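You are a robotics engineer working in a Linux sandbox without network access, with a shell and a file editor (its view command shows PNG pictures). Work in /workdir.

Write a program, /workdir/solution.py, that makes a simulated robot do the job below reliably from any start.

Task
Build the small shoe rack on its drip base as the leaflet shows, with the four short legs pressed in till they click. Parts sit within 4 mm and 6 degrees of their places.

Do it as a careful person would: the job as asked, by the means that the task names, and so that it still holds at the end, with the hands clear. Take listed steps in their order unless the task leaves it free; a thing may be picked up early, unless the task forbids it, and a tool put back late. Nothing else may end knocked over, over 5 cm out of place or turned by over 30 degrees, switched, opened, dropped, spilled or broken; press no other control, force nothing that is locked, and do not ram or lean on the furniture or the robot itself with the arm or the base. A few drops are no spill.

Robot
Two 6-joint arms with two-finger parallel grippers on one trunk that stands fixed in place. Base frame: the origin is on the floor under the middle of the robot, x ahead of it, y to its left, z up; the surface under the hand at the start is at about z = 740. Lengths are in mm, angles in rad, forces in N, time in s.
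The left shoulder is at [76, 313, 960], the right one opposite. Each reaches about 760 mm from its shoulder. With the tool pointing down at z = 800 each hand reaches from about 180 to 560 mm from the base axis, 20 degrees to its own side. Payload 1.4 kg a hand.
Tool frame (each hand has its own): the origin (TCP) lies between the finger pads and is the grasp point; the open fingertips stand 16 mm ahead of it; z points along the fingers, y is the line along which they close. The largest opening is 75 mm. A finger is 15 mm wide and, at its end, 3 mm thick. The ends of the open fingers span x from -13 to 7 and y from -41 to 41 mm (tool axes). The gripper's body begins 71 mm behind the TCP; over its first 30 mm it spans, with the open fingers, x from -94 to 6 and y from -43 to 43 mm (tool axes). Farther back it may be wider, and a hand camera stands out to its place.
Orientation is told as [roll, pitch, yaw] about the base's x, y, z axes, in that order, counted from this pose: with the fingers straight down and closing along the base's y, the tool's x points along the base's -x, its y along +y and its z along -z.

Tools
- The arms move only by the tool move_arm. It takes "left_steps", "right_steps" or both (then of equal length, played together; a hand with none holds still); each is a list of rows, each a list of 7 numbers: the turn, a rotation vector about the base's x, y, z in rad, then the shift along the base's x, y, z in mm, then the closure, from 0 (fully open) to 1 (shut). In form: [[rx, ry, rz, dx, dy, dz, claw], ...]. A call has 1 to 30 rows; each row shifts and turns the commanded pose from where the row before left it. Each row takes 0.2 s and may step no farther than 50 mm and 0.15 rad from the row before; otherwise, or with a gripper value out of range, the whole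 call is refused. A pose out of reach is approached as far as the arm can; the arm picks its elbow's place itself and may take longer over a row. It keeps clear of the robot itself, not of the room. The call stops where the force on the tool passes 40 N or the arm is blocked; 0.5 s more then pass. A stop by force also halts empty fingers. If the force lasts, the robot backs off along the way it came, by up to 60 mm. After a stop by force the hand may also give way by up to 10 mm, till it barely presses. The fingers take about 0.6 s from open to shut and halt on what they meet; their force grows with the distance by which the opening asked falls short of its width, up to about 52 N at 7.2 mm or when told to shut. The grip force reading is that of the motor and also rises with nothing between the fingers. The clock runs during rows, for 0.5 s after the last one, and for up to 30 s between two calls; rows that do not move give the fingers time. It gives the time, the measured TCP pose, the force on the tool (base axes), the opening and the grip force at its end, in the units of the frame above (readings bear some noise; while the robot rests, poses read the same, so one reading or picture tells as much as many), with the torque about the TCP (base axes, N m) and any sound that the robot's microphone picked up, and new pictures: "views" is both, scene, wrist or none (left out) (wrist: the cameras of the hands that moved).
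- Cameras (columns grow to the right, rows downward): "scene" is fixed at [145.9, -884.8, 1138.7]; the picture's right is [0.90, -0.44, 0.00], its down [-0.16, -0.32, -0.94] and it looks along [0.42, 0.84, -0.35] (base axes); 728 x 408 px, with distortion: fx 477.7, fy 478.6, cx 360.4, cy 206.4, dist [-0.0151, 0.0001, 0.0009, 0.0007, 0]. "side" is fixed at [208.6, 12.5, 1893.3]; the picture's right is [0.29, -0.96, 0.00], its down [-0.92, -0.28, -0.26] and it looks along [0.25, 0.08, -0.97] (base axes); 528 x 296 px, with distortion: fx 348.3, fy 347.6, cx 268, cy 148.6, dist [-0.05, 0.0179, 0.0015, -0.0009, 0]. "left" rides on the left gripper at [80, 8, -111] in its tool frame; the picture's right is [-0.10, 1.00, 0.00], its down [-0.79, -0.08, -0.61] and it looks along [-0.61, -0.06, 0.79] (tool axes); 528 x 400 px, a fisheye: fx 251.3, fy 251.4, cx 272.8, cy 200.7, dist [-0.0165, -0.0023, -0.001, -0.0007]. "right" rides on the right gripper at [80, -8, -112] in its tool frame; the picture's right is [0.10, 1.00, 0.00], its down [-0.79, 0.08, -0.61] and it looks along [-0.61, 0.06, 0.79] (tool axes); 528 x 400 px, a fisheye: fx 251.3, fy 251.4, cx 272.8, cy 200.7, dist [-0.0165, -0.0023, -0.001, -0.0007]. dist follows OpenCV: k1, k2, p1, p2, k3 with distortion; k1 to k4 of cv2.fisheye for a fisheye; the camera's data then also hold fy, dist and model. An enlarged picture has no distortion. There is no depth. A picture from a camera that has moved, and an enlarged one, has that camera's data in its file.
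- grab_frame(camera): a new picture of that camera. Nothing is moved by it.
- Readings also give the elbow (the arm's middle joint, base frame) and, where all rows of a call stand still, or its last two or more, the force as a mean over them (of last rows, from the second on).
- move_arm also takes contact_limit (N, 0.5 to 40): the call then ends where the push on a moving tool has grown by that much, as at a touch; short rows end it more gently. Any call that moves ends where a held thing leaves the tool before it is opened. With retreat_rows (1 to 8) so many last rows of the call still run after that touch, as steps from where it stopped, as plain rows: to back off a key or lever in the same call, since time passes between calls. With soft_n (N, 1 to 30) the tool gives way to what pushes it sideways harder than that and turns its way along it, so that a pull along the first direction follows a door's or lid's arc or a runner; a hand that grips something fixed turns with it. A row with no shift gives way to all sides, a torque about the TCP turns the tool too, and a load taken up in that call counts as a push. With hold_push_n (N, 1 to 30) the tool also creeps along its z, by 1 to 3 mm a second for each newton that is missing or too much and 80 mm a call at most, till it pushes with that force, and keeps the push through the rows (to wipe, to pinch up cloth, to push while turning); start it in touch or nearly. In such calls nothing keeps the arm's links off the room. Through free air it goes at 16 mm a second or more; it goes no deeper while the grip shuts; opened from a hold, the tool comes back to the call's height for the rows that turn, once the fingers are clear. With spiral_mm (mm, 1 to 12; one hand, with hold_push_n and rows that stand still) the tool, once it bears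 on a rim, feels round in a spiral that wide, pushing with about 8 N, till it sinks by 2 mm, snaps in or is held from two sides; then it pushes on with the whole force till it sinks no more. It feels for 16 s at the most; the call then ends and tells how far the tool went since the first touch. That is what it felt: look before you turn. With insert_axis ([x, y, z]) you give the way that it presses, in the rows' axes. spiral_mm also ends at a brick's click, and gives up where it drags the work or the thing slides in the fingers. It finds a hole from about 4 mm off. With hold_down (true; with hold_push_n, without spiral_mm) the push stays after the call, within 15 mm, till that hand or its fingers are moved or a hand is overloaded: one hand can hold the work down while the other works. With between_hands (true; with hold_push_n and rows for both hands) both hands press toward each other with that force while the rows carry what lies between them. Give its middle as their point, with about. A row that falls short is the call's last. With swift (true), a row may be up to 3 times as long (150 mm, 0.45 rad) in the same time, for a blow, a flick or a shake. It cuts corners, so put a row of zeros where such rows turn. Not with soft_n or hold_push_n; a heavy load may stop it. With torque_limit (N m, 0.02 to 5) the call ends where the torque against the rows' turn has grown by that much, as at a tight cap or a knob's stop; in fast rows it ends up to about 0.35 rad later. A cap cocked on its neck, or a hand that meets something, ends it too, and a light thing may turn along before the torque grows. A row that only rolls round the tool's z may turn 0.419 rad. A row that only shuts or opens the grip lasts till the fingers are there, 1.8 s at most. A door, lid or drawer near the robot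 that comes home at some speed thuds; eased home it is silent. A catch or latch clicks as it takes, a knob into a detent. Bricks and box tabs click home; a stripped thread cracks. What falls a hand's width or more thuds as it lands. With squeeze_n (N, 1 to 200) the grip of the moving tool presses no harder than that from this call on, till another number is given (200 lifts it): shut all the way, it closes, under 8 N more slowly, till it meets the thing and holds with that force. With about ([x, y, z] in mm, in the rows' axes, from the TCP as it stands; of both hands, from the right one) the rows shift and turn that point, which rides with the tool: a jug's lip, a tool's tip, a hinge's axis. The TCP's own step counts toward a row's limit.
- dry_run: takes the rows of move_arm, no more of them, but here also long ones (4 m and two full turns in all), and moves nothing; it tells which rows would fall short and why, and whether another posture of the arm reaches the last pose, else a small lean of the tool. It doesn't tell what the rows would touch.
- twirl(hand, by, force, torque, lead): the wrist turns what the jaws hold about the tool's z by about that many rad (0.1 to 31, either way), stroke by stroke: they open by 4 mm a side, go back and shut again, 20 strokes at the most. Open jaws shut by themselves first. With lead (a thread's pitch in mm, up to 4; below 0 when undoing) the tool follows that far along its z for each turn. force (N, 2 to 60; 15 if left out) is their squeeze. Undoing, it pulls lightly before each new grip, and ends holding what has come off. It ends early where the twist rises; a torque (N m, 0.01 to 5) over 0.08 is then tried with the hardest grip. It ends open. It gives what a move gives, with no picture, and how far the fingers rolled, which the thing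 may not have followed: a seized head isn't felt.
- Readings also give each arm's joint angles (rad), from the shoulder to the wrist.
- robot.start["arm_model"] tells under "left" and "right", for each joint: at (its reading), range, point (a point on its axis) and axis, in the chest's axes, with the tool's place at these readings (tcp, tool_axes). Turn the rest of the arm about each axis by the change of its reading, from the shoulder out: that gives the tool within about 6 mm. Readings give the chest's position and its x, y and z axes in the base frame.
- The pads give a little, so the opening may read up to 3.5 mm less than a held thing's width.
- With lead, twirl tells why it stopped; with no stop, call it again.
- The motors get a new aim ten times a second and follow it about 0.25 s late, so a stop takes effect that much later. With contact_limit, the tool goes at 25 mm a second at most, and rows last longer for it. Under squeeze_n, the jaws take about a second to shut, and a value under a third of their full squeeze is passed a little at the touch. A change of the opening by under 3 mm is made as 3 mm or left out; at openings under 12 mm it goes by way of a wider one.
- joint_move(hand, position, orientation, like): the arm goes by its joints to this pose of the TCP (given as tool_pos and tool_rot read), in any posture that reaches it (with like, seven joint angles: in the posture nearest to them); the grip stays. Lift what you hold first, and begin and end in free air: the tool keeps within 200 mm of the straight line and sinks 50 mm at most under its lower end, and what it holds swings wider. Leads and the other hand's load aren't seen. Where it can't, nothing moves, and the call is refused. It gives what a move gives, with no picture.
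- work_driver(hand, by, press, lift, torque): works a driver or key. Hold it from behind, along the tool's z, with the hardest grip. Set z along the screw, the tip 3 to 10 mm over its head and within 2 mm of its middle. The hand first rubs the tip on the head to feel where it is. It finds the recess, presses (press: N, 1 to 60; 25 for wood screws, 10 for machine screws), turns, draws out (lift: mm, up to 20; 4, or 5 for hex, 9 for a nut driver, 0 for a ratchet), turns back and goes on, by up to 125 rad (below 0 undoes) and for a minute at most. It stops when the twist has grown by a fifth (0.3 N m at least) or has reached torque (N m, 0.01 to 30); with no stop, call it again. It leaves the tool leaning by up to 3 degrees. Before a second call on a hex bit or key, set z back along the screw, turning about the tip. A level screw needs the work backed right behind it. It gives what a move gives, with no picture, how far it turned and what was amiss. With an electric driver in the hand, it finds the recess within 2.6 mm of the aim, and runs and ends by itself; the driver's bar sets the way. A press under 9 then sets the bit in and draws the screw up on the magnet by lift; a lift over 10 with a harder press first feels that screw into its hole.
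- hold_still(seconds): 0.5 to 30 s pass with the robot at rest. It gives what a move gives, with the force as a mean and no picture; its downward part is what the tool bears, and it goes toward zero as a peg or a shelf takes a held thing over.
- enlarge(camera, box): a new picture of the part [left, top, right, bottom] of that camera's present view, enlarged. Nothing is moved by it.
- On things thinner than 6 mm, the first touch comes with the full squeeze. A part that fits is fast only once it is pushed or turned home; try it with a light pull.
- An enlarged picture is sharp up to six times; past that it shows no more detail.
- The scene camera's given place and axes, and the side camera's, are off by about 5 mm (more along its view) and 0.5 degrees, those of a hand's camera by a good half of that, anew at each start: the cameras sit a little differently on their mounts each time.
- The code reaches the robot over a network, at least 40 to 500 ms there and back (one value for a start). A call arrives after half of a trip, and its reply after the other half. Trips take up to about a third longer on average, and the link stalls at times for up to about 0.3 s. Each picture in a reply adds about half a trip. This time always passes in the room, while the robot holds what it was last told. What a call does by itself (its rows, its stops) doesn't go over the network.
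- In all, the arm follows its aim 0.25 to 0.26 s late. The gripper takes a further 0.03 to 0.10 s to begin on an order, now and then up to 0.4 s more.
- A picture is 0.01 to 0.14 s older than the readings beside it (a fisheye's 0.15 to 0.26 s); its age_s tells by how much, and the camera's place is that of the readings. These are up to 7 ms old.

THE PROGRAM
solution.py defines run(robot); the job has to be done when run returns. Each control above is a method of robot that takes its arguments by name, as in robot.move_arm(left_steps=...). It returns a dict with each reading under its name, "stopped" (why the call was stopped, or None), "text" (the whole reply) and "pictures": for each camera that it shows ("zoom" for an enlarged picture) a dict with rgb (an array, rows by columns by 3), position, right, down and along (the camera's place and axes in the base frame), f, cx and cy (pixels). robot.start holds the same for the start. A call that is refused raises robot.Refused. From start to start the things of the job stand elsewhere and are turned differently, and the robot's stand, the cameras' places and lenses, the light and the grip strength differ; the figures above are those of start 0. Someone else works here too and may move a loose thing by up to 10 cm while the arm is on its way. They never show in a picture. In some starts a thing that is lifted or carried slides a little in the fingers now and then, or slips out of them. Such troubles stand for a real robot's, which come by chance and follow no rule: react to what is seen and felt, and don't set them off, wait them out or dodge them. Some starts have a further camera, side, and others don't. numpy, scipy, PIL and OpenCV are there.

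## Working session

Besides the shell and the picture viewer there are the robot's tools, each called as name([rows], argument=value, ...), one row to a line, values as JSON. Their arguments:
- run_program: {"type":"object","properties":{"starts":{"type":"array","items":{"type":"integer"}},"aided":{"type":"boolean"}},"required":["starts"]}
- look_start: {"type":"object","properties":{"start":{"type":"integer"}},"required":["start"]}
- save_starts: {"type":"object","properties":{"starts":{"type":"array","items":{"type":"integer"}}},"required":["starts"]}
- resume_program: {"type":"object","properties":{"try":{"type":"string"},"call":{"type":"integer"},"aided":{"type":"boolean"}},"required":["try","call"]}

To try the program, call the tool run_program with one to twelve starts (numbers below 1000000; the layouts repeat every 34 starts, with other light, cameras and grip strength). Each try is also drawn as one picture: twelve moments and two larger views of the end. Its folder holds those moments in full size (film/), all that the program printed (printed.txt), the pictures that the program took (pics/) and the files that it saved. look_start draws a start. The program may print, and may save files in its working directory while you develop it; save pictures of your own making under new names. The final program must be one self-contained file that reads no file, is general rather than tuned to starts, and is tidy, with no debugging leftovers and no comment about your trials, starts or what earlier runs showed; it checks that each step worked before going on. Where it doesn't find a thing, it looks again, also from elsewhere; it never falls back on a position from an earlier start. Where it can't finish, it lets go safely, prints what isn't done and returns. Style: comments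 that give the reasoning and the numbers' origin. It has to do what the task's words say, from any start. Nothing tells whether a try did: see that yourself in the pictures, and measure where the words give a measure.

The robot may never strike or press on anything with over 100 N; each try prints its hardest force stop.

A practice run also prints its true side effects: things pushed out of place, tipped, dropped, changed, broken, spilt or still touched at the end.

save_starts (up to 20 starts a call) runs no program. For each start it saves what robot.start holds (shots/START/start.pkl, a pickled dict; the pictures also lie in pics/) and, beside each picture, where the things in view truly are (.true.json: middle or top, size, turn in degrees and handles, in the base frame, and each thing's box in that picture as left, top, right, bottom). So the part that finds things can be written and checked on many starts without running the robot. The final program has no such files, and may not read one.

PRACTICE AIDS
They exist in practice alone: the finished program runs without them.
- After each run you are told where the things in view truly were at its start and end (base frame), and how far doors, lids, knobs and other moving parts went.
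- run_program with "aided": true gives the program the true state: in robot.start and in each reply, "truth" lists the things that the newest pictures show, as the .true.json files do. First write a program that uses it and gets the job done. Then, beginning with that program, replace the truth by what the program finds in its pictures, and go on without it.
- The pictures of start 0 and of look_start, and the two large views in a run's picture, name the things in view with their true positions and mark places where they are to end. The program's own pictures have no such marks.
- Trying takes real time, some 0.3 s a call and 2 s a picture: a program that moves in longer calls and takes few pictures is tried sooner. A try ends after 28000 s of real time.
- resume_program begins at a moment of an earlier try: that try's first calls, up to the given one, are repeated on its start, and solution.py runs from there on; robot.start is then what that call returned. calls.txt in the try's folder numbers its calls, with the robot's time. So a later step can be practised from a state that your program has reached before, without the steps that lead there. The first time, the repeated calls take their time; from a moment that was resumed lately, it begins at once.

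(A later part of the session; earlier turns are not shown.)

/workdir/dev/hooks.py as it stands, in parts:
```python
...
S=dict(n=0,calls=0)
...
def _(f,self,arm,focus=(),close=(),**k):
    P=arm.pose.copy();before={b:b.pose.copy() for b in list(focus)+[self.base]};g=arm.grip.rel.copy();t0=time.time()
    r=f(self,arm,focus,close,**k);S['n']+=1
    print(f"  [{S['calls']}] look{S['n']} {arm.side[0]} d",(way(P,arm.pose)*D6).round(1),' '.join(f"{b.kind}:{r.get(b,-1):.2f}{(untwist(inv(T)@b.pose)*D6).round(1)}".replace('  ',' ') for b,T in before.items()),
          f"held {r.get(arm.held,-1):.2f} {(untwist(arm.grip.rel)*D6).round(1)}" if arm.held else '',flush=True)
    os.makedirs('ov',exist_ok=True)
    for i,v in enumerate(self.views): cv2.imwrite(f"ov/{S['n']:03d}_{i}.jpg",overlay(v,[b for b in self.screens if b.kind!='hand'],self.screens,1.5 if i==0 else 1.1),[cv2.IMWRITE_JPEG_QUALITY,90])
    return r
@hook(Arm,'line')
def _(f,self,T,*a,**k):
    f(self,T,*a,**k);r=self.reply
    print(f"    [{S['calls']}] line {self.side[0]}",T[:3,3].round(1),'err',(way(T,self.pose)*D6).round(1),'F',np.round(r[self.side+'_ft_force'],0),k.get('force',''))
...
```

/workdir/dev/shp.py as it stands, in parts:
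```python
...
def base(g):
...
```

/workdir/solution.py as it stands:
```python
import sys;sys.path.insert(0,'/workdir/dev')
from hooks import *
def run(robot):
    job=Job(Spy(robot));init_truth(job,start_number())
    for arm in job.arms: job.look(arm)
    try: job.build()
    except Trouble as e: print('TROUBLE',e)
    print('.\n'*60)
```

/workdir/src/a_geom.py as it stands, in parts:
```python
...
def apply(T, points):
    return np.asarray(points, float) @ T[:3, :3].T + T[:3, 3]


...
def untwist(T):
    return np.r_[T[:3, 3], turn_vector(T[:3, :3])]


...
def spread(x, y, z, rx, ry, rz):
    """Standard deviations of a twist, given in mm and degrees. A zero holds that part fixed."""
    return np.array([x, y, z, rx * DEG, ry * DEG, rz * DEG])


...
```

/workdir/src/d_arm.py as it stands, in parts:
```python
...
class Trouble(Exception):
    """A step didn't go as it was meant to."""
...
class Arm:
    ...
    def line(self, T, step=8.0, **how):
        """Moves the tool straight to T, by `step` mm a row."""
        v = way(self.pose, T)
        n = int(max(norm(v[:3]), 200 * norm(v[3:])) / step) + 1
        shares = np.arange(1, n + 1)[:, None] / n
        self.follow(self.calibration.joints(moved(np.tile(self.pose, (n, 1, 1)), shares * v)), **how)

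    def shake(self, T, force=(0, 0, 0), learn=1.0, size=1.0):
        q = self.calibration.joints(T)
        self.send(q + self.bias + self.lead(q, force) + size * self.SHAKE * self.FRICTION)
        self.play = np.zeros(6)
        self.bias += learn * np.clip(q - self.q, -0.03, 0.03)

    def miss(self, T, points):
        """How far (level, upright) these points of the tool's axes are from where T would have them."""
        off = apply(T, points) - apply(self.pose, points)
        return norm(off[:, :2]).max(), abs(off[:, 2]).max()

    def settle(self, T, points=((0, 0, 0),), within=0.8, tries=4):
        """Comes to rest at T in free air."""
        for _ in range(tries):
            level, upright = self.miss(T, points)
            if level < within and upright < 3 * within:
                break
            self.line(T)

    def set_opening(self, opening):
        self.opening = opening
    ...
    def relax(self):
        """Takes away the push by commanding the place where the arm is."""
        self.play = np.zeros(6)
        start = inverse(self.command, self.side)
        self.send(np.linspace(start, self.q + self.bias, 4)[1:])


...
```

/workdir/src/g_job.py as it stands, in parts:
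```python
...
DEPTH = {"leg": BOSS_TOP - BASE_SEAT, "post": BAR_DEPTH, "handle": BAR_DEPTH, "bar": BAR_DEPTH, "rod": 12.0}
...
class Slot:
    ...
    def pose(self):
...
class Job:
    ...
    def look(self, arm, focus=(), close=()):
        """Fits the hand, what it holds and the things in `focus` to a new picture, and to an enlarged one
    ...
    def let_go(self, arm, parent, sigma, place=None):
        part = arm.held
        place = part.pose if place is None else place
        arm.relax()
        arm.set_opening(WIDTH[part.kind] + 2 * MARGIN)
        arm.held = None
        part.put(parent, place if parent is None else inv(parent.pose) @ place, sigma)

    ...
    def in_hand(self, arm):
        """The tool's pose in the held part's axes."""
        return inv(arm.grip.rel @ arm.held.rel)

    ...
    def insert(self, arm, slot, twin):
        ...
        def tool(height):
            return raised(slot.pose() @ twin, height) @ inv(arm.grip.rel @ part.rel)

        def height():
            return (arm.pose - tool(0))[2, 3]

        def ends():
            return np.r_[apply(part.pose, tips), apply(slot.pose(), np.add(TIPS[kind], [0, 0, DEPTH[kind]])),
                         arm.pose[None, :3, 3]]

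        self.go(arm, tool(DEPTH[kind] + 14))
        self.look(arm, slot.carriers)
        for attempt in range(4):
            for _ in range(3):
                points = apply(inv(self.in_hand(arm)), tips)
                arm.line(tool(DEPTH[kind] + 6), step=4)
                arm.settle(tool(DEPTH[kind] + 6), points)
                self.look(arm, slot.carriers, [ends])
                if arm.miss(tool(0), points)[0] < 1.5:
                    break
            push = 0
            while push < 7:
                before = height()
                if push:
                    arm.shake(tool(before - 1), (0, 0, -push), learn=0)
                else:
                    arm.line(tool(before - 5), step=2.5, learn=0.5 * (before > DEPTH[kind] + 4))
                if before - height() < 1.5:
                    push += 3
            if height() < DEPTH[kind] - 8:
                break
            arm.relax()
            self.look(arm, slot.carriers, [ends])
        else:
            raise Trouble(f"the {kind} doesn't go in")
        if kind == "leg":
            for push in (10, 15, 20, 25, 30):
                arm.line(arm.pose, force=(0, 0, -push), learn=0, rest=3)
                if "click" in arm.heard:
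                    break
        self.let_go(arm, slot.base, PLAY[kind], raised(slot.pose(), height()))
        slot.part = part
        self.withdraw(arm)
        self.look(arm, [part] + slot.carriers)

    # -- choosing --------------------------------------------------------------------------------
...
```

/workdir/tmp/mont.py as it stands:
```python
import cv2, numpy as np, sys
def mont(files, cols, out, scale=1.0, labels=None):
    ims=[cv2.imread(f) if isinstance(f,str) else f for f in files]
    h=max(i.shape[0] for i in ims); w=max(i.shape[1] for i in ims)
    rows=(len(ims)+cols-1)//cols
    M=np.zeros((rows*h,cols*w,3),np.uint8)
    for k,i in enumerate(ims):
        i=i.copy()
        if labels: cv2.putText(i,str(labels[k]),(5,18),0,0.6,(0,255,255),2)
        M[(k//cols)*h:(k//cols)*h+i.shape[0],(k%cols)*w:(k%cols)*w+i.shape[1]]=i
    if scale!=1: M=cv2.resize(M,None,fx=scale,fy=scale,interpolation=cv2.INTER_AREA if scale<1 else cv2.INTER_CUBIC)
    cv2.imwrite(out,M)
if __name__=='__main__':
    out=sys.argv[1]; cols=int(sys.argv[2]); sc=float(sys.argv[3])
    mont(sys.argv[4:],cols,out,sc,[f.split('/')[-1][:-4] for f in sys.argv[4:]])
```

run_program(starts=[8], aided=true)

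```text
start 8: the program ran to its end; ended at 72 s after 40 calls; force stops 0; side effects: tr leg0 is still touched; picture: runs/011_start8/film.png
truly, at the start (base frame, mm): drip base middle [437.0, 27.0, 754.0], turned 90.0 degrees; long post middle [547.0, 464.0, 811.0], turned -90.0 degrees; long post middle [547.0, 417.0, 811.0], turned -90.0 degrees; long post middle [547.0, 370.0, 811.0], turned -90.0 degrees; long post middle [547.0, 324.0, 811.0], turned -90.0 degrees; side bar middle [278.0, 167.0, 762.0], turned 159.0 degrees; side bar middle [225.0, -42.0, 762.0], turned 178.0 degrees; shelf rod middle [387.0, -206.0, 763.0], turned -10.0 degrees; shelf rod middle [381.0, -244.0, 763.0], turned -10.0 degrees; shelf rod middle [374.0, -281.0, 763.0], turned -10.0 degrees; side bar middle [459.0, 250.0, 762.0], turned -91.0 degrees; side bar middle [289.0, -25.0, 762.0], turned -4.0 degrees; shelf rod middle [367.0, -319.0, 763.0], turned -10.0 degrees; shelf rod middle [361.0, -356.0, 763.0], turned -10.0 degrees; shelf rod middle [354.0, -393.0, 763.0], turned -10.0 degrees; hoop handle middle [422.0, 394.0, 784.0], turned 0.0 degrees
truly, at the end (base frame, mm): drip base middle [437.0, 27.0, 754.0], turned 90.0 degrees; long post middle [547.0, 464.0, 811.0], turned -90.0 degrees; long post middle [547.0, 417.0, 811.0], turned -90.0 degrees; long post middle [547.0, 370.0, 811.0], turned -90.0 degrees; long post middle [547.0, 324.0, 811.0], turned -90.0 degrees; side bar middle [278.0, 167.0, 762.0], turned 159.0 degrees; side bar middle [225.0, -42.0, 762.0], turned 178.0 degrees; shelf rod middle [387.0, -206.0, 763.0], turned -10.0 degrees; shelf rod middle [381.0, -244.0, 763.0], turned -10.0 degrees; shelf rod middle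 [374.0, -281.0, 763.0], turned -10.0 degrees; side bar middle [459.0, 250.0, 762.0], turned -91.0 degrees; side bar middle [289.0, -25.0, 762.0], turned -4.0 degrees; shelf rod middle [367.0, -319.0, 763.0], turned -10.0 degrees; shelf rod middle [361.0, -356.0, 763.0], turned -10.0 degrees; shelf rod middle [354.0, -393.0, 763.0], turned -10.0 degrees; hoop handle middle [422.0, 394.0, 784.0], turned 0.0 degrees
 -0.] 
    [17] line l [ 506.8 -126.5  814.3] err [ 0.5 -0.8  0.8 -0.2 -0.3 -0. ] F [-1. -0.  0.] 
    [18] line l [ 506.8 -126.5  814.3] err [ 0.5 -0.7  0.8 -0.2 -0.3 -0. ] F [-0. -1.  0.] 
    [19] line l [ 506.8 -126.5  814.3] err [-1.2  1.6 -1.7  0.2  0.6 -0. ] F [-3.  2. -0.] 
    [20] line l [ 506.8 -126.5  814.3] err [-0.4  0.3 -0.5  0.3  0.3  0.1] F [-5.  3.  1.] 
  [22] look6 l d [ 0.5  0.6 -0.   0.   0.   0.2] base:0.86[-0.1 0.7 0.  0.  0.  0.1] held 0.91 [-1.5  0.3 -1.6 -0.1 -0.1  0. ]
    [23] line l [ 506.7 -126.9  813.9] err [-0.8 -0.1 -6.3  0.5  0.3  0.1] F [-1.  1.  0.] 
    [24] line l [ 506.7 -126.9  813.9] err [-0.3  0.7 -4.5  0.1  0.4 -0. ] F [ 2. -3. -1.] 
    [25] line l [ 506.7 -126.9  813.9] err [-1.3  1.4 -3.4  0.5  0.3 -0. ] F [ 2. -2.  0.] 
    [26] line l [ 506.7 -126.9  813.9] err [-1.1  1.  -2.9  0.4  0.4  0.1] F [-0. -0. -2.] 
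    [27] line l [ 506.7 -126.9  813.9] err [-0.6 -0.6 -1.1 -0.1  0.1 -0.2] F [ 3. -3. -0.] 
  [29] look7 l d [ 0.3  0.9 -1.1  0.   0.1  0.2] base:0.88[-0.1 0.4 0.  0.  0.  0.1] held 0.89 [-1.5  0.3 -1.7 -0.1  0.2  0.1]
    [30] line l [ 506.6 -126.9  806.7] err [ 1.  -0.5  3.5 -0.5 -0.4 -0. ] F [ 0. -2. -1.] 
    [31] shake l [ 506.6 -126.9  809.2] err [-0.1  0.7 -4.3  0.  -0.1 -0.1] F [ 2. -2.  0.] ((0, 0, -3),)
    [32] shake l [ 506.6 -126.9  803.9] err [ 0.8  1.5 -4.3 -0.3 -0.2 -0.2] F [-0. -0. -0.] ((0, 0, -3),)
    [33] shake l [ 506.6 -126.9  798.6] err [ 0.   0.7 -6.9 -0.1 -0.1 -0.1] F [-1.  1. -0.] ((0, 0, -3),)
    [34] shake l [ 506.6 -126.9  790.7] err [ 1.6  1.1 -2.7 -0.2 -0.1 -0. ] F [-2.  2.  3.] ((0, 0, -3),)
    [35] shake l [ 506.6 -126.9  787. ] err [ 1.7  1.5  1.  -0.3 -0.2  0.2] F [0. 1. 3.] ((0, 0, -3),)
    [36] shake l [ 506.6 -126.9  787. ] err [ 0.3  0.3  0.5 -0.2 -0.3 -0. ] F [ 0. -1.  6.] ((0, 0, -6),)
    [37] line l [ 506.9 -126.6  787.5] err [ 0.2  1.3 -1.8 -0.1 -0.1  0.1] F [-2.  2. 11.] (0, 0, -10)
   [38] !! heard: snap
    [38] line l [ 507.1 -125.3  785.7] err [-0.5  0.2 -2.1 -0.1 -0.1 -0.1] F [-2.  1. 15.] (0, 0, -15)
    [39] line l [ 506.6 -125.1  783.6] err [-0.1  0.3 -1.8 -0.3 -0.4  0. ] F [-6.  5. 20.] (0, 0, -20)
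   [40] !! stopped in row 4 (left hand): the arm was blocked; the commanded pose is now the measured one
TROUBLE the left arm was stopped: stopped in row 4 (left hand): the arm was blocked; the commanded pose is now the measured one
.
.
.
.
.
.
.
.
.
.
.
.
.
.
.
.
.
.
.
.
.
.
.
.
.
.
.
.
.
.
.
.
.
.
.
.
.
.
.
.
.
.
.
.
.
.
.
.
.
.
.
.
.
.
.
.
.
.
.
.
```

```bash
cd /workdir && head -24 runs/011_start8/printed.txt | cut -c1-220; cd runs/011_start8/ov; ls; python3 /workdir/tmp/mont.py /workdir/tmp/a.png 2 0.9 003_0.jpg 004_0.jpg 007_0.jpg 007_1.jpg
```

```text
  [1] look1 l d [ 1.1  0.1  1.1  1.4 -1.4  1.8] base:0.84[ 1.1 -0.1 0.  0.  0.  0. ] 
  [2] look2 r d [ 1.  -2.1 -1.8 -0.5 -0.2  0.3] base:0.82[-0.6 -0.2 0.  0.  0.  0. ] 
== leg cost 0.8 left [ 0.  0. 42.] z[ 0.64  0.   -0.77] 
    [3] go r [ 350. -430. 1040.] err [-1.8  1.2  1.7  0.  -0.3 -0.1] q [-0.46 -0.12  1.73  1.02  0.15  0.24] t 5.5
    [4] open l 26 -> 26.3 [ 0.2  0.5 -0.  -0.   0.   0.1]
    [5] go l [340.5 450.4 797.5] err [-2.9  1.3 -2.1  0.2  0.6  0.3] q [ 0.5   0.16  2.64 -0.32 -0.   -0.  ] t 12.2
  [6] look3 l d [-0.9  1.9  1.1 -1.   0.1 -0.1] leg:0.86[ 0.2 0.4 -0. -0.3 -0. -0.2] base:-1.00[ 0.1 -0.  0.  0.  0.  0. ] 
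    [7] line l [367.1 466.2 788. ] err [ 0.2 -0.4 -0.9 -0.3 -0.  -0.2] F [-2.  1.  2.] 
    [8] open l 0 -> 10.6 [ 0.2 -0.1  0.1  0.   0.   0.2]
    [9] line l [367.6 465.7 821.2] err [ 1.6 -1.6  0.8  0.1 -0.1 -0.1] F [-1.  0. -1.] 
    [11] go l [ 507.6 -127.3  823.2] err [-1.   0.6  2.2 -0.   0.2  0.3] q [-0.75  1.07  0.94  0.45 -0.05 -0.04] t 27.5
  [12] look4 l d [-3.2 -0.7 -3.  -0.   0.   0.3] base:0.82[-0.5 0.1 0.  0.  0.  0.1] held 0.91 [-1.1  0.  -0.4 -0.  -0.8  0. ]
    [13] line l [ 507.2 -127.2  815. ] err [ 0.6  0.1  1.3 -0.1 -0.   0.3] F [-3.  3.  0.] 
  [15] look5 l d [-2.4 -1.6 -0.4  0.1  0.2 -0.2] base:0.82[0.6 0.8 0. 0. 0. 0.2] held 0.91 [-1.5  0.2 -0.9 -0.1 -0.9  0.1]
    [16] line l [ 506.8 -126.5  814.3] err [ 0.6 -1.1  1.  -0.2 -0.3 -0.1] F [-0. -1. -0.] 
    [17] line l [ 506.8 -126.5  814.3] err [ 0.5 -0.8  0.8 -0.2 -0.3 -0. ] F [-1. -0.  0.] 
    [18] line l [ 506.8 -126.5  814.3] err [ 0.5 -0.7  0.8 -0.2 -0.3 -0. ] F [-0. -1.  0.] 
    [19] line l [ 506.8 -126.5  814.3] err [-1.2  1.6 -1.7  0.2  0.6 -0. ] F [-3.  2. -0.] 
    [20] line l [ 506.8 -126.5  814.3] err [-0.4  0.3 -0.5  0.3  0.3  0.1] F [-5.  3.  1.] 
  [22] look6 l d [ 0.5  0.6 -0.   0.   0.   0.2] base:0.86[-0.1 0.7 0.  0.  0.  0.1] held 0.91 [-1.5  0.3 -1.6 -0.1 -0.1  0. ]
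    [23] line l [ 506.7 -126.9  813.9] err [-0.8 -0.1 -6.3  0.5  0.3  0.1] F [-1.  1.  0.] 
    [24] line l [ 506.7 -126.9  813.9] err [-0.3  0.7 -4.5  0.1  0.4 -0. ] F [ 2. -3. -1.] 
    [25] line l [ 506.7 -126.9  813.9] err [-1.3  1.4 -3.4  0.5  0.3 -0. ] F [ 2. -2.  0.] 
    [26] line l [ 506.7 -126.9  813.9] err [-1.1  1.  -2.9  0.4  0.4  0.1] F [-0. -0. -2.] 
001_0.jpg
002_0.jpg
003_0.jpg
004_0.jpg
005_0.jpg
005_1.jpg
006_0.jpg
006_1.jpg
007_0.jpg
007_1.jpg
```

View /workdir/tmp/a.png

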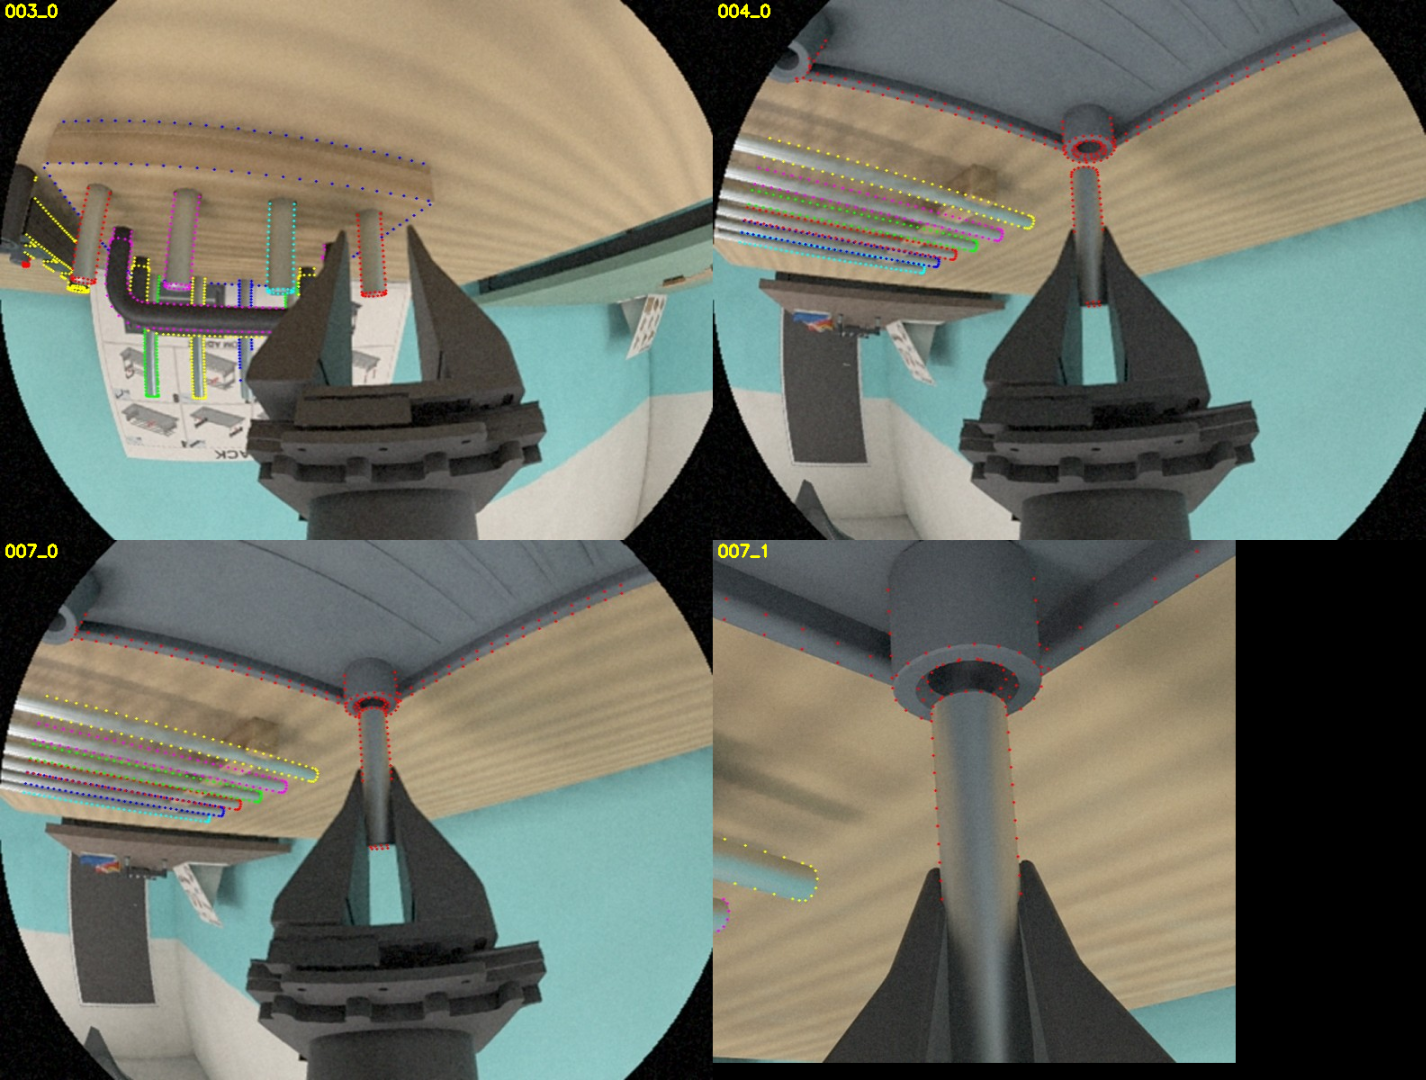

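```bash
cd /workdir && df -h . | tail -1 && python3 - <<'EOF'
s=open('src/d_arm.py').read()
s=s.replace('''                break
            self.line(T)
''','''                break
            self.shake(T)
''').replace("within=0.8, tries=4","within=0.8, tries=3")
open('src/d_arm.py','w').write(s)
s=open('src/g_job.py').read()
a=s.index("        for attempt in range(4):");b=s.index("        self.let_go(arm, slot.base")
s=s[:a]+'''        for attempt in range(4):
            for _ in range(3):
                points = apply(inv(self.in_hand(arm)), tips)
                arm.line(tool(DEPTH[kind] + 8), step=4)
                arm.settle(tool(DEPTH[kind] + 8), points, within=1.5, tries=1)
                self.look(arm, slot.carriers, [ends])
                if arm.miss(tool(0), points)[0] < 3:
                    break
            arm.settle(tool(DEPTH[kind] + 7), points)
            arm.line(tool(DEPTH[kind] - 9), step=2, learn=0)
            if height() < DEPTH[kind] - 4:
                arm.line(tool(-2), step=3, learn=0)
            for push in (3, 5, 7):
                before = height()
                arm.shake(tool(max(before - 3, 0)), (0, 0, -push), learn=0)
                if height() < 1 and before - height() < 2.5:
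                    break
            if height() < DEPTH[kind] - 8:
                break
            arm.relax()
            self.look(arm, slot.carriers, [ends])
        else:
            raise Trouble(f"the {kind} doesn't go in")
        if kind == "leg":
            for push in (10, 14, 18, 21):
                arm.line(arm.pose, force=(0, 0, -push), learn=0, rest=3)
                if "snap" in arm.heard:
                    break
        arm.relax()
        self.look(arm, slot.carriers, [ends])
'''+s[b:]
s=s.replace("        self.look(arm, [part] + slot.carriers)\n","        part.sigma = part.sigma + spread(0, 0, 3, 0, 0, 0)\n        self.look(arm, [part] + slot.carriers)\n        print('PLACED', kind, untwist(inv(slot.pose()) @ part.pose) * [1, 1, 1, 57, 57, 57], (inv(self.base.pose) @ part.pose)[:3, 3])\n")
open('src/g_job.py','w').write(s)
s=open('dev/hooks.py').read()
s=s.replace("    os.makedirs('ov',exist_ok=True)\n","""    os.makedirs('ov',exist_ok=True)
    if S.get('keep',1):
        idx={b:i for i,b in enumerate(self.things)}
        pickle.dump(dict(side=arm.side,hand=arm.pose,eye=arm.eye.rel,width=arm.width,q=arm.q,held=idx.get(arm.held),focus=[idx.get(b) for b in focus],
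            things=[(b.kind,b.pose,idx.get(b.parent)) for b in self.things],pics=[{**v.lens,'rgb':cv2.imencode('.png',v.lens['rgb'])[1]} for v in self.views]),open(f"ov/{S['n']:03d}.pkl",'wb'))
""")
open('dev/hooks.py','w').write(s)
s=open('solution.py').read().replace("print('.\\n'*60)","print('-'*2600)")
open('solution.py','w').write(s)
EOF
```

```text
/dev/vda        252G  1.7G   80G   3% /
```

run_program(starts=[8], aided=true)

```text
start 8: the program ran to its end; ended at 132 s after 61 calls; force stops 0; side effects: none; picture: runs/012_start8/film.png
truly, at the start (base frame, mm): drip base middle [437.0, 27.0, 754.0], turned 90.0 degrees; long post middle [547.0, 464.0, 811.0], turned -90.0 degrees; long post middle [547.0, 417.0, 811.0], turned -90.0 degrees; long post middle [547.0, 370.0, 811.0], turned -90.0 degrees; long post middle [547.0, 324.0, 811.0], turned -90.0 degrees; side bar middle [278.0, 167.0, 762.0], turned 159.0 degrees; side bar middle [225.0, -42.0, 762.0], turned 178.0 degrees; shelf rod middle [387.0, -206.0, 763.0], turned -10.0 degrees; shelf rod middle [381.0, -244.0, 763.0], turned -10.0 degrees; shelf rod middle [374.0, -281.0, 763.0], turned -10.0 degrees; side bar middle [459.0, 250.0, 762.0], turned -91.0 degrees; side bar middle [289.0, -25.0, 762.0], turned -4.0 degrees; shelf rod middle [367.0, -319.0, 763.0], turned -10.0 degrees; shelf rod middle [361.0, -356.0, 763.0], turned -10.0 degrees; shelf rod middle [354.0, -393.0, 763.0], turned -10.0 degrees; hoop handle middle [422.0, 394.0, 784.0], turned 0.0 degrees
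truly, at the end (base frame, mm): drip base middle [437.0, 27.0, 754.0], turned 90.0 degrees; long post middle [547.0, 464.0, 811.0], turned -90.0 degrees; long post middle [547.0, 417.0, 811.0], turned -90.0 degrees; long post middle [547.0, 370.0, 811.0], turned -90.0 degrees; long post middle [547.0, 324.0, 811.0], turned -90.0 degrees; side bar middle [278.0, 167.0, 762.0], turned 159.0 degrees; side bar middle [225.0, -42.0, 762.0], turned 178.0 degrees; shelf rod middle [387.0, -206.0, 763.0], turned -10.0 degrees; shelf rod middle [381.0, -244.0, 763.0], turned -10.0 degrees; shelf rod middle [374.0, -281.0, 763.0], turned -10.0 degrees; side bar middle [459.0, 250.0, 762.0], turned -91.0 degrees; side bar middle [289.0, -25.0, 762.0], turned -4.0 degrees; shelf rod middle [367.0, -319.0, 763.0], turned -10.0 degrees; shelf rod middle [361.0, -356.0, 763.0], turned -10.0 degrees; shelf rod middle [354.0, -393.0, 763.0], turned -10.0 degrees; hoop handle middle [422.0, 394.0, 784.0], turned 0.0 degrees
------------------------------------------------------------------------------------------------------------------------------------------------------------------------------------------------------------------------------------------------------------------------------------------------------------------------------------------------------------------------------------------------------------------------------------------------------------------------------------------------------------------------------------------------------------------------------------------------------------------------------------------------------------------------------------------------------------------------------------------------------------------------------------------------------------------------------------------------------------------------------------------------------------------------------------------------------------------------------------------------------------------------------------------------------------------------------------------------------------------------------------------------------------------------------------------------------------------------------------------------------------------------------------------------------------------------------------------------------------------------------------------------------------------------------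---------------------------------------------------------------------------------------------------------------------------------------------------------------------------------------------------------------------------------------------------------------------------------------------------------------------------------------------------------------------------------------------------------------------------------------------------------------------------------------------------------------------------------------------------------------------------------------------------------------------------------------------------------------------------------------------------------------------------------------------------------------------------------------------------------------------------------------------------------------------------------------------------------------------------------------------------------------------------------------------------------------------------------------------------------------------------------------------------------------------------------------------------------------------
```

```bash
cd /workdir; tail -n +9 runs/012_start8/printed.txt | grep -v '^---' | cut -c1-200
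```

```text
    [8] open l 0 -> 10.6 [ 0.1 -0.   0.1  0.  -0.   0. ]
    [9] line l [367.8 465.3 821.2] err [ 1.4 -0.7  1.3 -0.  -0.2 -0.1] F [-0.  0. -1.] 
    [11] go l [ 507.5 -127.2  823.2] err [-0.8 -0.2  1.3 -0.3  0.2  0.1] q [-0.75  1.08  0.93  0.45 -0.05 -0.04] t 27.5
  [12] look4 l d [-3.3 -0.6 -3.3 -0.1 -0.   0.3] base:0.82[-0.5 0.1 0.  0.  0.  0.1] held 0.91 [-1.3  0.  -0.2 -0.  -1.   0. ]
    [13] line l [ 507. -127.  817.] err [ 0.3  0.6  0.1 -0.1  0.  -0.1] F [-2.  2.  0.] 
  [15] look5 l d [-2.4 -1.7 -0.2  0.1  0.2 -0.1] base:0.80[0.6 0.7 0. 0. 0. 0.2] held 0.90 [-1.6  0.2 -1.2 -0.1 -0.6  0.1]
    [16] shake l [ 506.9 -126.6  815. ] err [-1.1 -0.3 -4.1  0.1  0.3 -0.1] F [-0.  1. -1.] ()
    [17] shake l [ 506.9 -126.6  815. ] err [ 0.8 -0.   2.7 -0.1 -0.2 -0. ] F [ 2. -3. -0.] ()
    [18] shake l [ 506.9 -126.6  815. ] err [-0.1 -0.2  1.   0.1  0.   0.1] F [-0. -0.  0.] ()
    [19] line l [ 506.9 -126.6  799. ] err [ 0.9 -0.8  2.5 -0.3 -0.3 -0.1] F [-0. -1.  0.] 
    [20] line l [ 506.9 -126.6  786. ] err [ 0.5 -0.6  2.8 -0.4 -0.5  0. ] F [-2.  2.  2.] 
    [21] shake l [ 506.9 -126.6  788. ] err [ 0.6 -1.   0.6 -0.2 -0.1 -0.1] F [-2.  1.  5.] ((0, 0, -3),)
    [22] line l [ 507.4 -127.7  788.6] err [-1.3  0.1 -1.8  0.2  0.1 -0.1] F [-1.  1. 11.] (0, 0, -10)
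   [23] !! heard: snap
    [23] line l [ 506.1 -127.5  786.8] err [-1.2 -0.  -2.3 -0.1 -0.1  0. ] F [-2.  3. 15.] (0, 0, -14)
  [26] look6 l d [ 0.5  1.  -0.1 -0.1  0.1  0. ] base:0.80[0.5 0.8 0. 0. 0. 0.2] held 0.86 [-0.6  0.3 -1.  -0.2 -0.6  0.1]
  LET GO part at [-155.87  -70.73    7.26] place [-155.    -70.      7.26]
    [28] open l 26 -> 25.6 [ 0.5  0.3 -0.2  0.1 -0.1  0.1]
    [29] line l [ 481.4 -100.2  800.6] err [ 0.1  0.4 -3.6  0.   0.2 -0.1] F [ 2. -2.  0.] 
  [30] look7 l d [-1.9 -0.8 -0.8  0.1 -0.1  0.2] leg:0.85[-0.4 -0.2 0.4 0.1 -0. -0.1] base:0.82[-0.4 -0.3 0.  0.  0. -0.1] 
PLACED leg [ 0.01 -0.02 -0.32  0.11 -0.03 -0.  ] [-154.99  -70.02    7.68]
== leg cost 0.8 left [ 0.  0. 42.] z[ 0.64  0.   -0.77] 
    [31] go l [340.4 404.2 797.5] err [-2.   1.1 -0.2  0.2  0.1  0.1] q [ 0.31  0.11  2.71 -0.34  0.12  0.13] t 66.7
  [32] look8 l d [-0.2  0.3  0.5 -0.2 -0.1 -0.3] leg:0.82[-0.5 -0.4 0. -0.3 -0.1 0. ] base:0.78[ 0.3 -0.2 0.  0.  0. -0. ] 
    [33] line l [366.3 419.3 788. ] err [ 1.1 -0.3  0.5  0.1 -0.  -0.1] F [-2. -1.  0.] 
    [34] open l 0 -> 10.6 [ 1.   0.3  0.3 -0.2 -0.3 -0.1]
    [35] line l [368.5 419.2 822.8] err [ 1.3  0.5  1.8  0.  -0.4 -0. ] F [ 0. -1. -1.] 
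    [36] go l [507.  183.3 824.7] err [-1.6  0.6 -1.3  0.   0.1  0.2] q [-0.25  0.49  1.99 -0.02 -0.03 -0.03] t 79.4
  [37] look9 l d [ 0.5  1.3  2.1 -0.1  0.6  0.1] base:0.86[-0.3 -0.9 0.  0.  0. -0.2] held 0.90 [ 1.1  0.1  0.1 -0.2 -0.5  0.2]
    [38] line l [507.4 183.  818.7] err [ 2.  -1.1  0.5  0.  -0.2 -0.3] F [-1.  0.  1.] 
    [39] shake l [507.4 183.  818.7] err [-0.7  1.   0.  -0.1  0.2  0. ] F [-0.  0.  0.] ()
  [41] look10 l d [-0.1 -0.7 -0.3  0.1 -0.  -0. ] base:0.88[ 0.4 -0.3 0.  0.  0. -0.1] held 0.91 [ 0.7  0.2 -0.5 -0.5 -0.7  0.4]
    [42] shake l [507.9 183.2 817.1] err [-0.1 -0.4  0.  -0.  -0.   0.1] F [ 0. -0.  0.] ()
    [43] line l [507.9 183.2 801.1] err [ 1.   0.1  5.5 -0.  -0.5 -0.1] F [0. 0. 1.] 
    [44] shake l [507.9 183.2 803.6] err [ 0.2 -0.4 -7.4  0.2 -0.2 -0.2] F [-0.  0. -1.] ((0, 0, -3),)
    [45] shake l [507.9 183.2 793.2] err [ 0.2 -0.  -2.8  0.1 -0.7 -0.2] F [-1.  0.  3.] ((0, 0, -5),)
    [46] shake l [507.9 183.2 790.1] err [ 0.3 -0.9 -0.2  0.1 -0.4  0. ] F [-2.  1.  9.] ((0, 0, -7),)
   [47] !! heard: snap
    [47] line l [508.2 182.3 789.9] err [-1.   0.4 -1.5 -0.  -0.  -0. ] F [-3.  2. 11.] (0, 0, -10)
  [50] look11 l d [ 0.3  0.8  0.3 -0.  -0.1  0.1] base:0.84[-0.1 0.  0.  0.  0. -0. ] held 0.79 [ 1.1  0.2 -0.7 -0.5  0.1  0.4]
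  LET GO part at [155.03 -70.38   7.97] place [155.   -70.     7.97]
    [52] open l 26 -> 25.6 [ 0.  -0.1  0.1 -0.  -0.   0. ]
    [53] line l [508.5 182.3 838.3] err [ 0.5 -0.1  0.1 -0.  -0.1 -0. ] F [-1.  0. -1.] 
  [54] look12 l d [-0.1  0.6 -0.1  0.   0.2  0.1] leg:0.85[-0.1 0.1 0.1 -0. -0.  0. ] base:0.85[-0.2 -0.  0.  0.  0.  0. ] 
PLACED leg [-0.02 -0.01  0.06 -0.01 -0.    0.  ] [154.98 -70.01   8.06]
== leg cost 0.8 left [ 0.  0. 42.] z[ 0.64  0.   -0.77] 
    [55] go l [337.  363.9 797.5] err [-17.5  -8.6  37.1   0.3  -1.1  -0.8] q [ 0.19 -0.22  2.8  -0.13  0.02  0.01] t 116.6
  [56] look13 l d [-0.9  0.2  0.3 -0.2 -0.  -0.2] leg:0.86[-0.4 0.5 0.  0.1 -0.2 -0. ] base:0.83[-0.4 -0.1 0.  0.  0.  0. ] 
    [57] line l [366.  372.2 788. ] err [-18.4  -3.8  31.9   0.1  -1.1   0.4] F [-2. -1.  1.] 
    [58] shake l [366.  372.2 788. ] err [-10.   -2.2  35.1   0.5  -2.6   0.3] F [ 0. -1. -1.] ()
    [59] shake l [366.  372.2 788. ] err [ 3.6  1.4 37.1  1.  -4.1 -0. ] F [-0.  0. -1.] ()
    [60] shake l [366.  372.2 788. ] err [ 8.9  2.5 34.   0.9 -4.8  0.1] F [-1. -1.  0.] ()
    [61] open l 0 -> 0.0 [ 0.5 -0.9  0.   0.1  0.   0. ]
TROUBLE the fingers missed the leg
```

```bash
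cd /workdir && ls -la . src dev tmp runs && wc -l src/* dev/*.py && cat solution.py
```

```text
.:
total 40
drwxr-xr-x  9 agent agent 4096 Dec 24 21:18 .
drwxr-xr-x 22 root  root  4096 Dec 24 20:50 ..
drwxr-xr-x  3 agent agent 4096 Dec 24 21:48 dev
drwxr-xr-x  2 agent agent 4096 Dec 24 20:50 pics
drwxr-xr-x 14 agent agent 4096 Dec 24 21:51 runs
drwxr-xr-x 36 agent agent 4096 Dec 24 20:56 shots
-rw-r--r--  1 agent agent  260 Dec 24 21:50 solution.py
drwxr-xr-x  2 agent agent 4096 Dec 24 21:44 src
drwxr-xr-x  3 agent agent 4096 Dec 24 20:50 start0
drwxr-xr-x  3 agent agent 4096 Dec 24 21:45 tmp

dev:
total 104
drwxr-xr-x 3 agent agent 4096 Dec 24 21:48 .
drwxr-xr-x 9 agent agent 4096 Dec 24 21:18 ..
drwxr-xr-x 2 agent agent 4096 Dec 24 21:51 __pycache__
-rw-r--r-- 1 agent agent  707 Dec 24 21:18 dbg.py
-rw-r--r-- 1 agent agent 4951 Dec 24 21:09 eng.py
-rw-r--r-- 1 agent agent 3091 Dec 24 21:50 hooks.py
-rw-r--r-- 1 agent agent 4301 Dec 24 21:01 kin.py
-rw-r--r-- 1 agent agent 1019 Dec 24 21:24 lay.py
-rw-r--r-- 1 agent agent 1621 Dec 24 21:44 paper.py
-rw-r--r-- 1 agent agent 5527 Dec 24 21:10 shp.py
-rw-r--r-- 1 agent agent 1951 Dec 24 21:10 t1.py
-rw-r--r-- 1 agent agent  780 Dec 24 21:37 t10.py
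-rw-r--r-- 1 agent agent  626 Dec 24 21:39 t11.py
-rw-r--r-- 1 agent agent  751 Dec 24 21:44 t12.py
-rw-r--r-- 1 agent agent 2992 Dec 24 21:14 t2.py
-rw-r--r-- 1 agent agent 1075 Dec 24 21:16 t3.py
-rw-r--r-- 1 agent agent 1813 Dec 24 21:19 t4.py
-rw-r--r-- 1 agent agent 2388 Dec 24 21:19 t5.py
-rw-r--r-- 1 agent agent 2088 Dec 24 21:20 t6.py
-rw-r--r-- 1 agent agent 1265 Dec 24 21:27 t7.py
-rw-r--r-- 1 agent agent 1313 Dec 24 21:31 t8.py
-rw-r--r-- 1 agent agent  338 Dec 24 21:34 t9.py
-rw-r--r-- 1 agent agent 1756 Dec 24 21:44 wrap.py

runs:
total 56
drwxr-xr-x 14 agent agent 4096 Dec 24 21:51 .
drwxr-xr-x  9 agent agent 4096 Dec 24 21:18 ..
drwxr-xr-x  4 agent agent 4096 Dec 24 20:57 003_start7
drwxr-xr-x  4 agent agent 4096 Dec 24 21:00 004_start0
drwxr-xr-x  4 agent agent 4096 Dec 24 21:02 005_start0
drwxr-xr-x  4 agent agent 4096 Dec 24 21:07 006_start0
drwxr-xr-x  4 agent agent 4096 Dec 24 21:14 007_start18
drwxr-xr-x  4 agent agent 4096 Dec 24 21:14 007_start25
drwxr-xr-x  4 agent agent 4096 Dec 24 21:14 007_start8
drwxr-xr-x  4 agent agent 4096 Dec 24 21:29 008_start0
drwxr-xr-x  4 agent agent 4096 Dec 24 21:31 009_start0
drwxr-xr-x  4 agent agent 4096 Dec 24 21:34 010_start0
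drwxr-xr-x  5 agent agent 4096 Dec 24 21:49 011_start8
drwxr-xr-x  5 agent agent 4096 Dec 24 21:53 012_start8

src:
total 88
drwxr-xr-x 2 agent agent  4096 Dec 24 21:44 .
drwxr-xr-x 9 agent agent  4096 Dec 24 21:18 ..
-rw-r--r-- 1 agent agent  6089 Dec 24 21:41 a_geom.py
-rw-r--r-- 1 agent agent 13605 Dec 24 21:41 b_shapes.py
-rw-r--r-- 1 agent agent 11747 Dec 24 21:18 c_vision.py
-rw-r--r-- 1 agent agent  9585 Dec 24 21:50 d_arm.py
-rw-r--r-- 1 agent agent 11262 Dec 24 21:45 e_plan.py
-rw-r--r-- 1 agent agent 16662 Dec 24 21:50 g_job.py

tmp:
total 5624
drwxr-xr-x 3 agent agent    4096 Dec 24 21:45 .
drwxr-xr-x 9 agent agent    4096 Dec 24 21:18 ..
drwxr-xr-x 2 agent agent    4096 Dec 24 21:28 __pycache__
-rw-r--r-- 1 agent agent 1895256 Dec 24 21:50 a.png
-rw-r--r-- 1 agent agent 3731233 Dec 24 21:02 b.png
-rw-r--r-- 1 agent agent   64057 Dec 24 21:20 cal.pkl
-rw-r--r-- 1 agent agent    1061 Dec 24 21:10 g.pkl
-rw-r--r-- 1 agent agent    1058 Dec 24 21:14 g2.pkl
-rw-r--r-- 1 agent agent     799 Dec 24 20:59 kin0.py
-rw-r--r-- 1 agent agent   27911 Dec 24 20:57 layouts.txt
-rw-r--r-- 1 agent agent     810 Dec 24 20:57 mont.py
-rw-r--r-- 1 agent agent    1787 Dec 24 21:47 p1.txt
-rw-r--r-- 1 agent agent    1816 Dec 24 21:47 p2.txt
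   175 src/a_geom.py
   261 src/b_shapes.py
   234 src/c_vision.py
   190 src/d_arm.py
   200 src/e_plan.py
   321 src/g_job.py
    11 dev/dbg.py
    90 dev/eng.py
    51 dev/hooks.py
    95 dev/kin.py
    17 dev/lay.py
    28 dev/paper.py
    96 dev/shp.py
    23 dev/t1.py
    12 dev/t10.py
    11 dev/t11.py
    15 dev/t12.py
    41 dev/t2.py
    17 dev/t3.py
    30 dev/t4.py
    37 dev/t5.py
    37 dev/t6.py
    23 dev/t7.py
    22 dev/t8.py
     5 dev/t9.py
    24 dev/wrap.py
  2066 total
import sys;sys.path.insert(0,'/workdir/dev')
from hooks import *
def run(robot):
    job=Job(Spy(robot));init_truth(job,start_number())
    for arm in job.arms: job.look(arm)
    try: job.build()
    except Trouble as e: print('TROUBLE',e)
    print('-'*2600)
```

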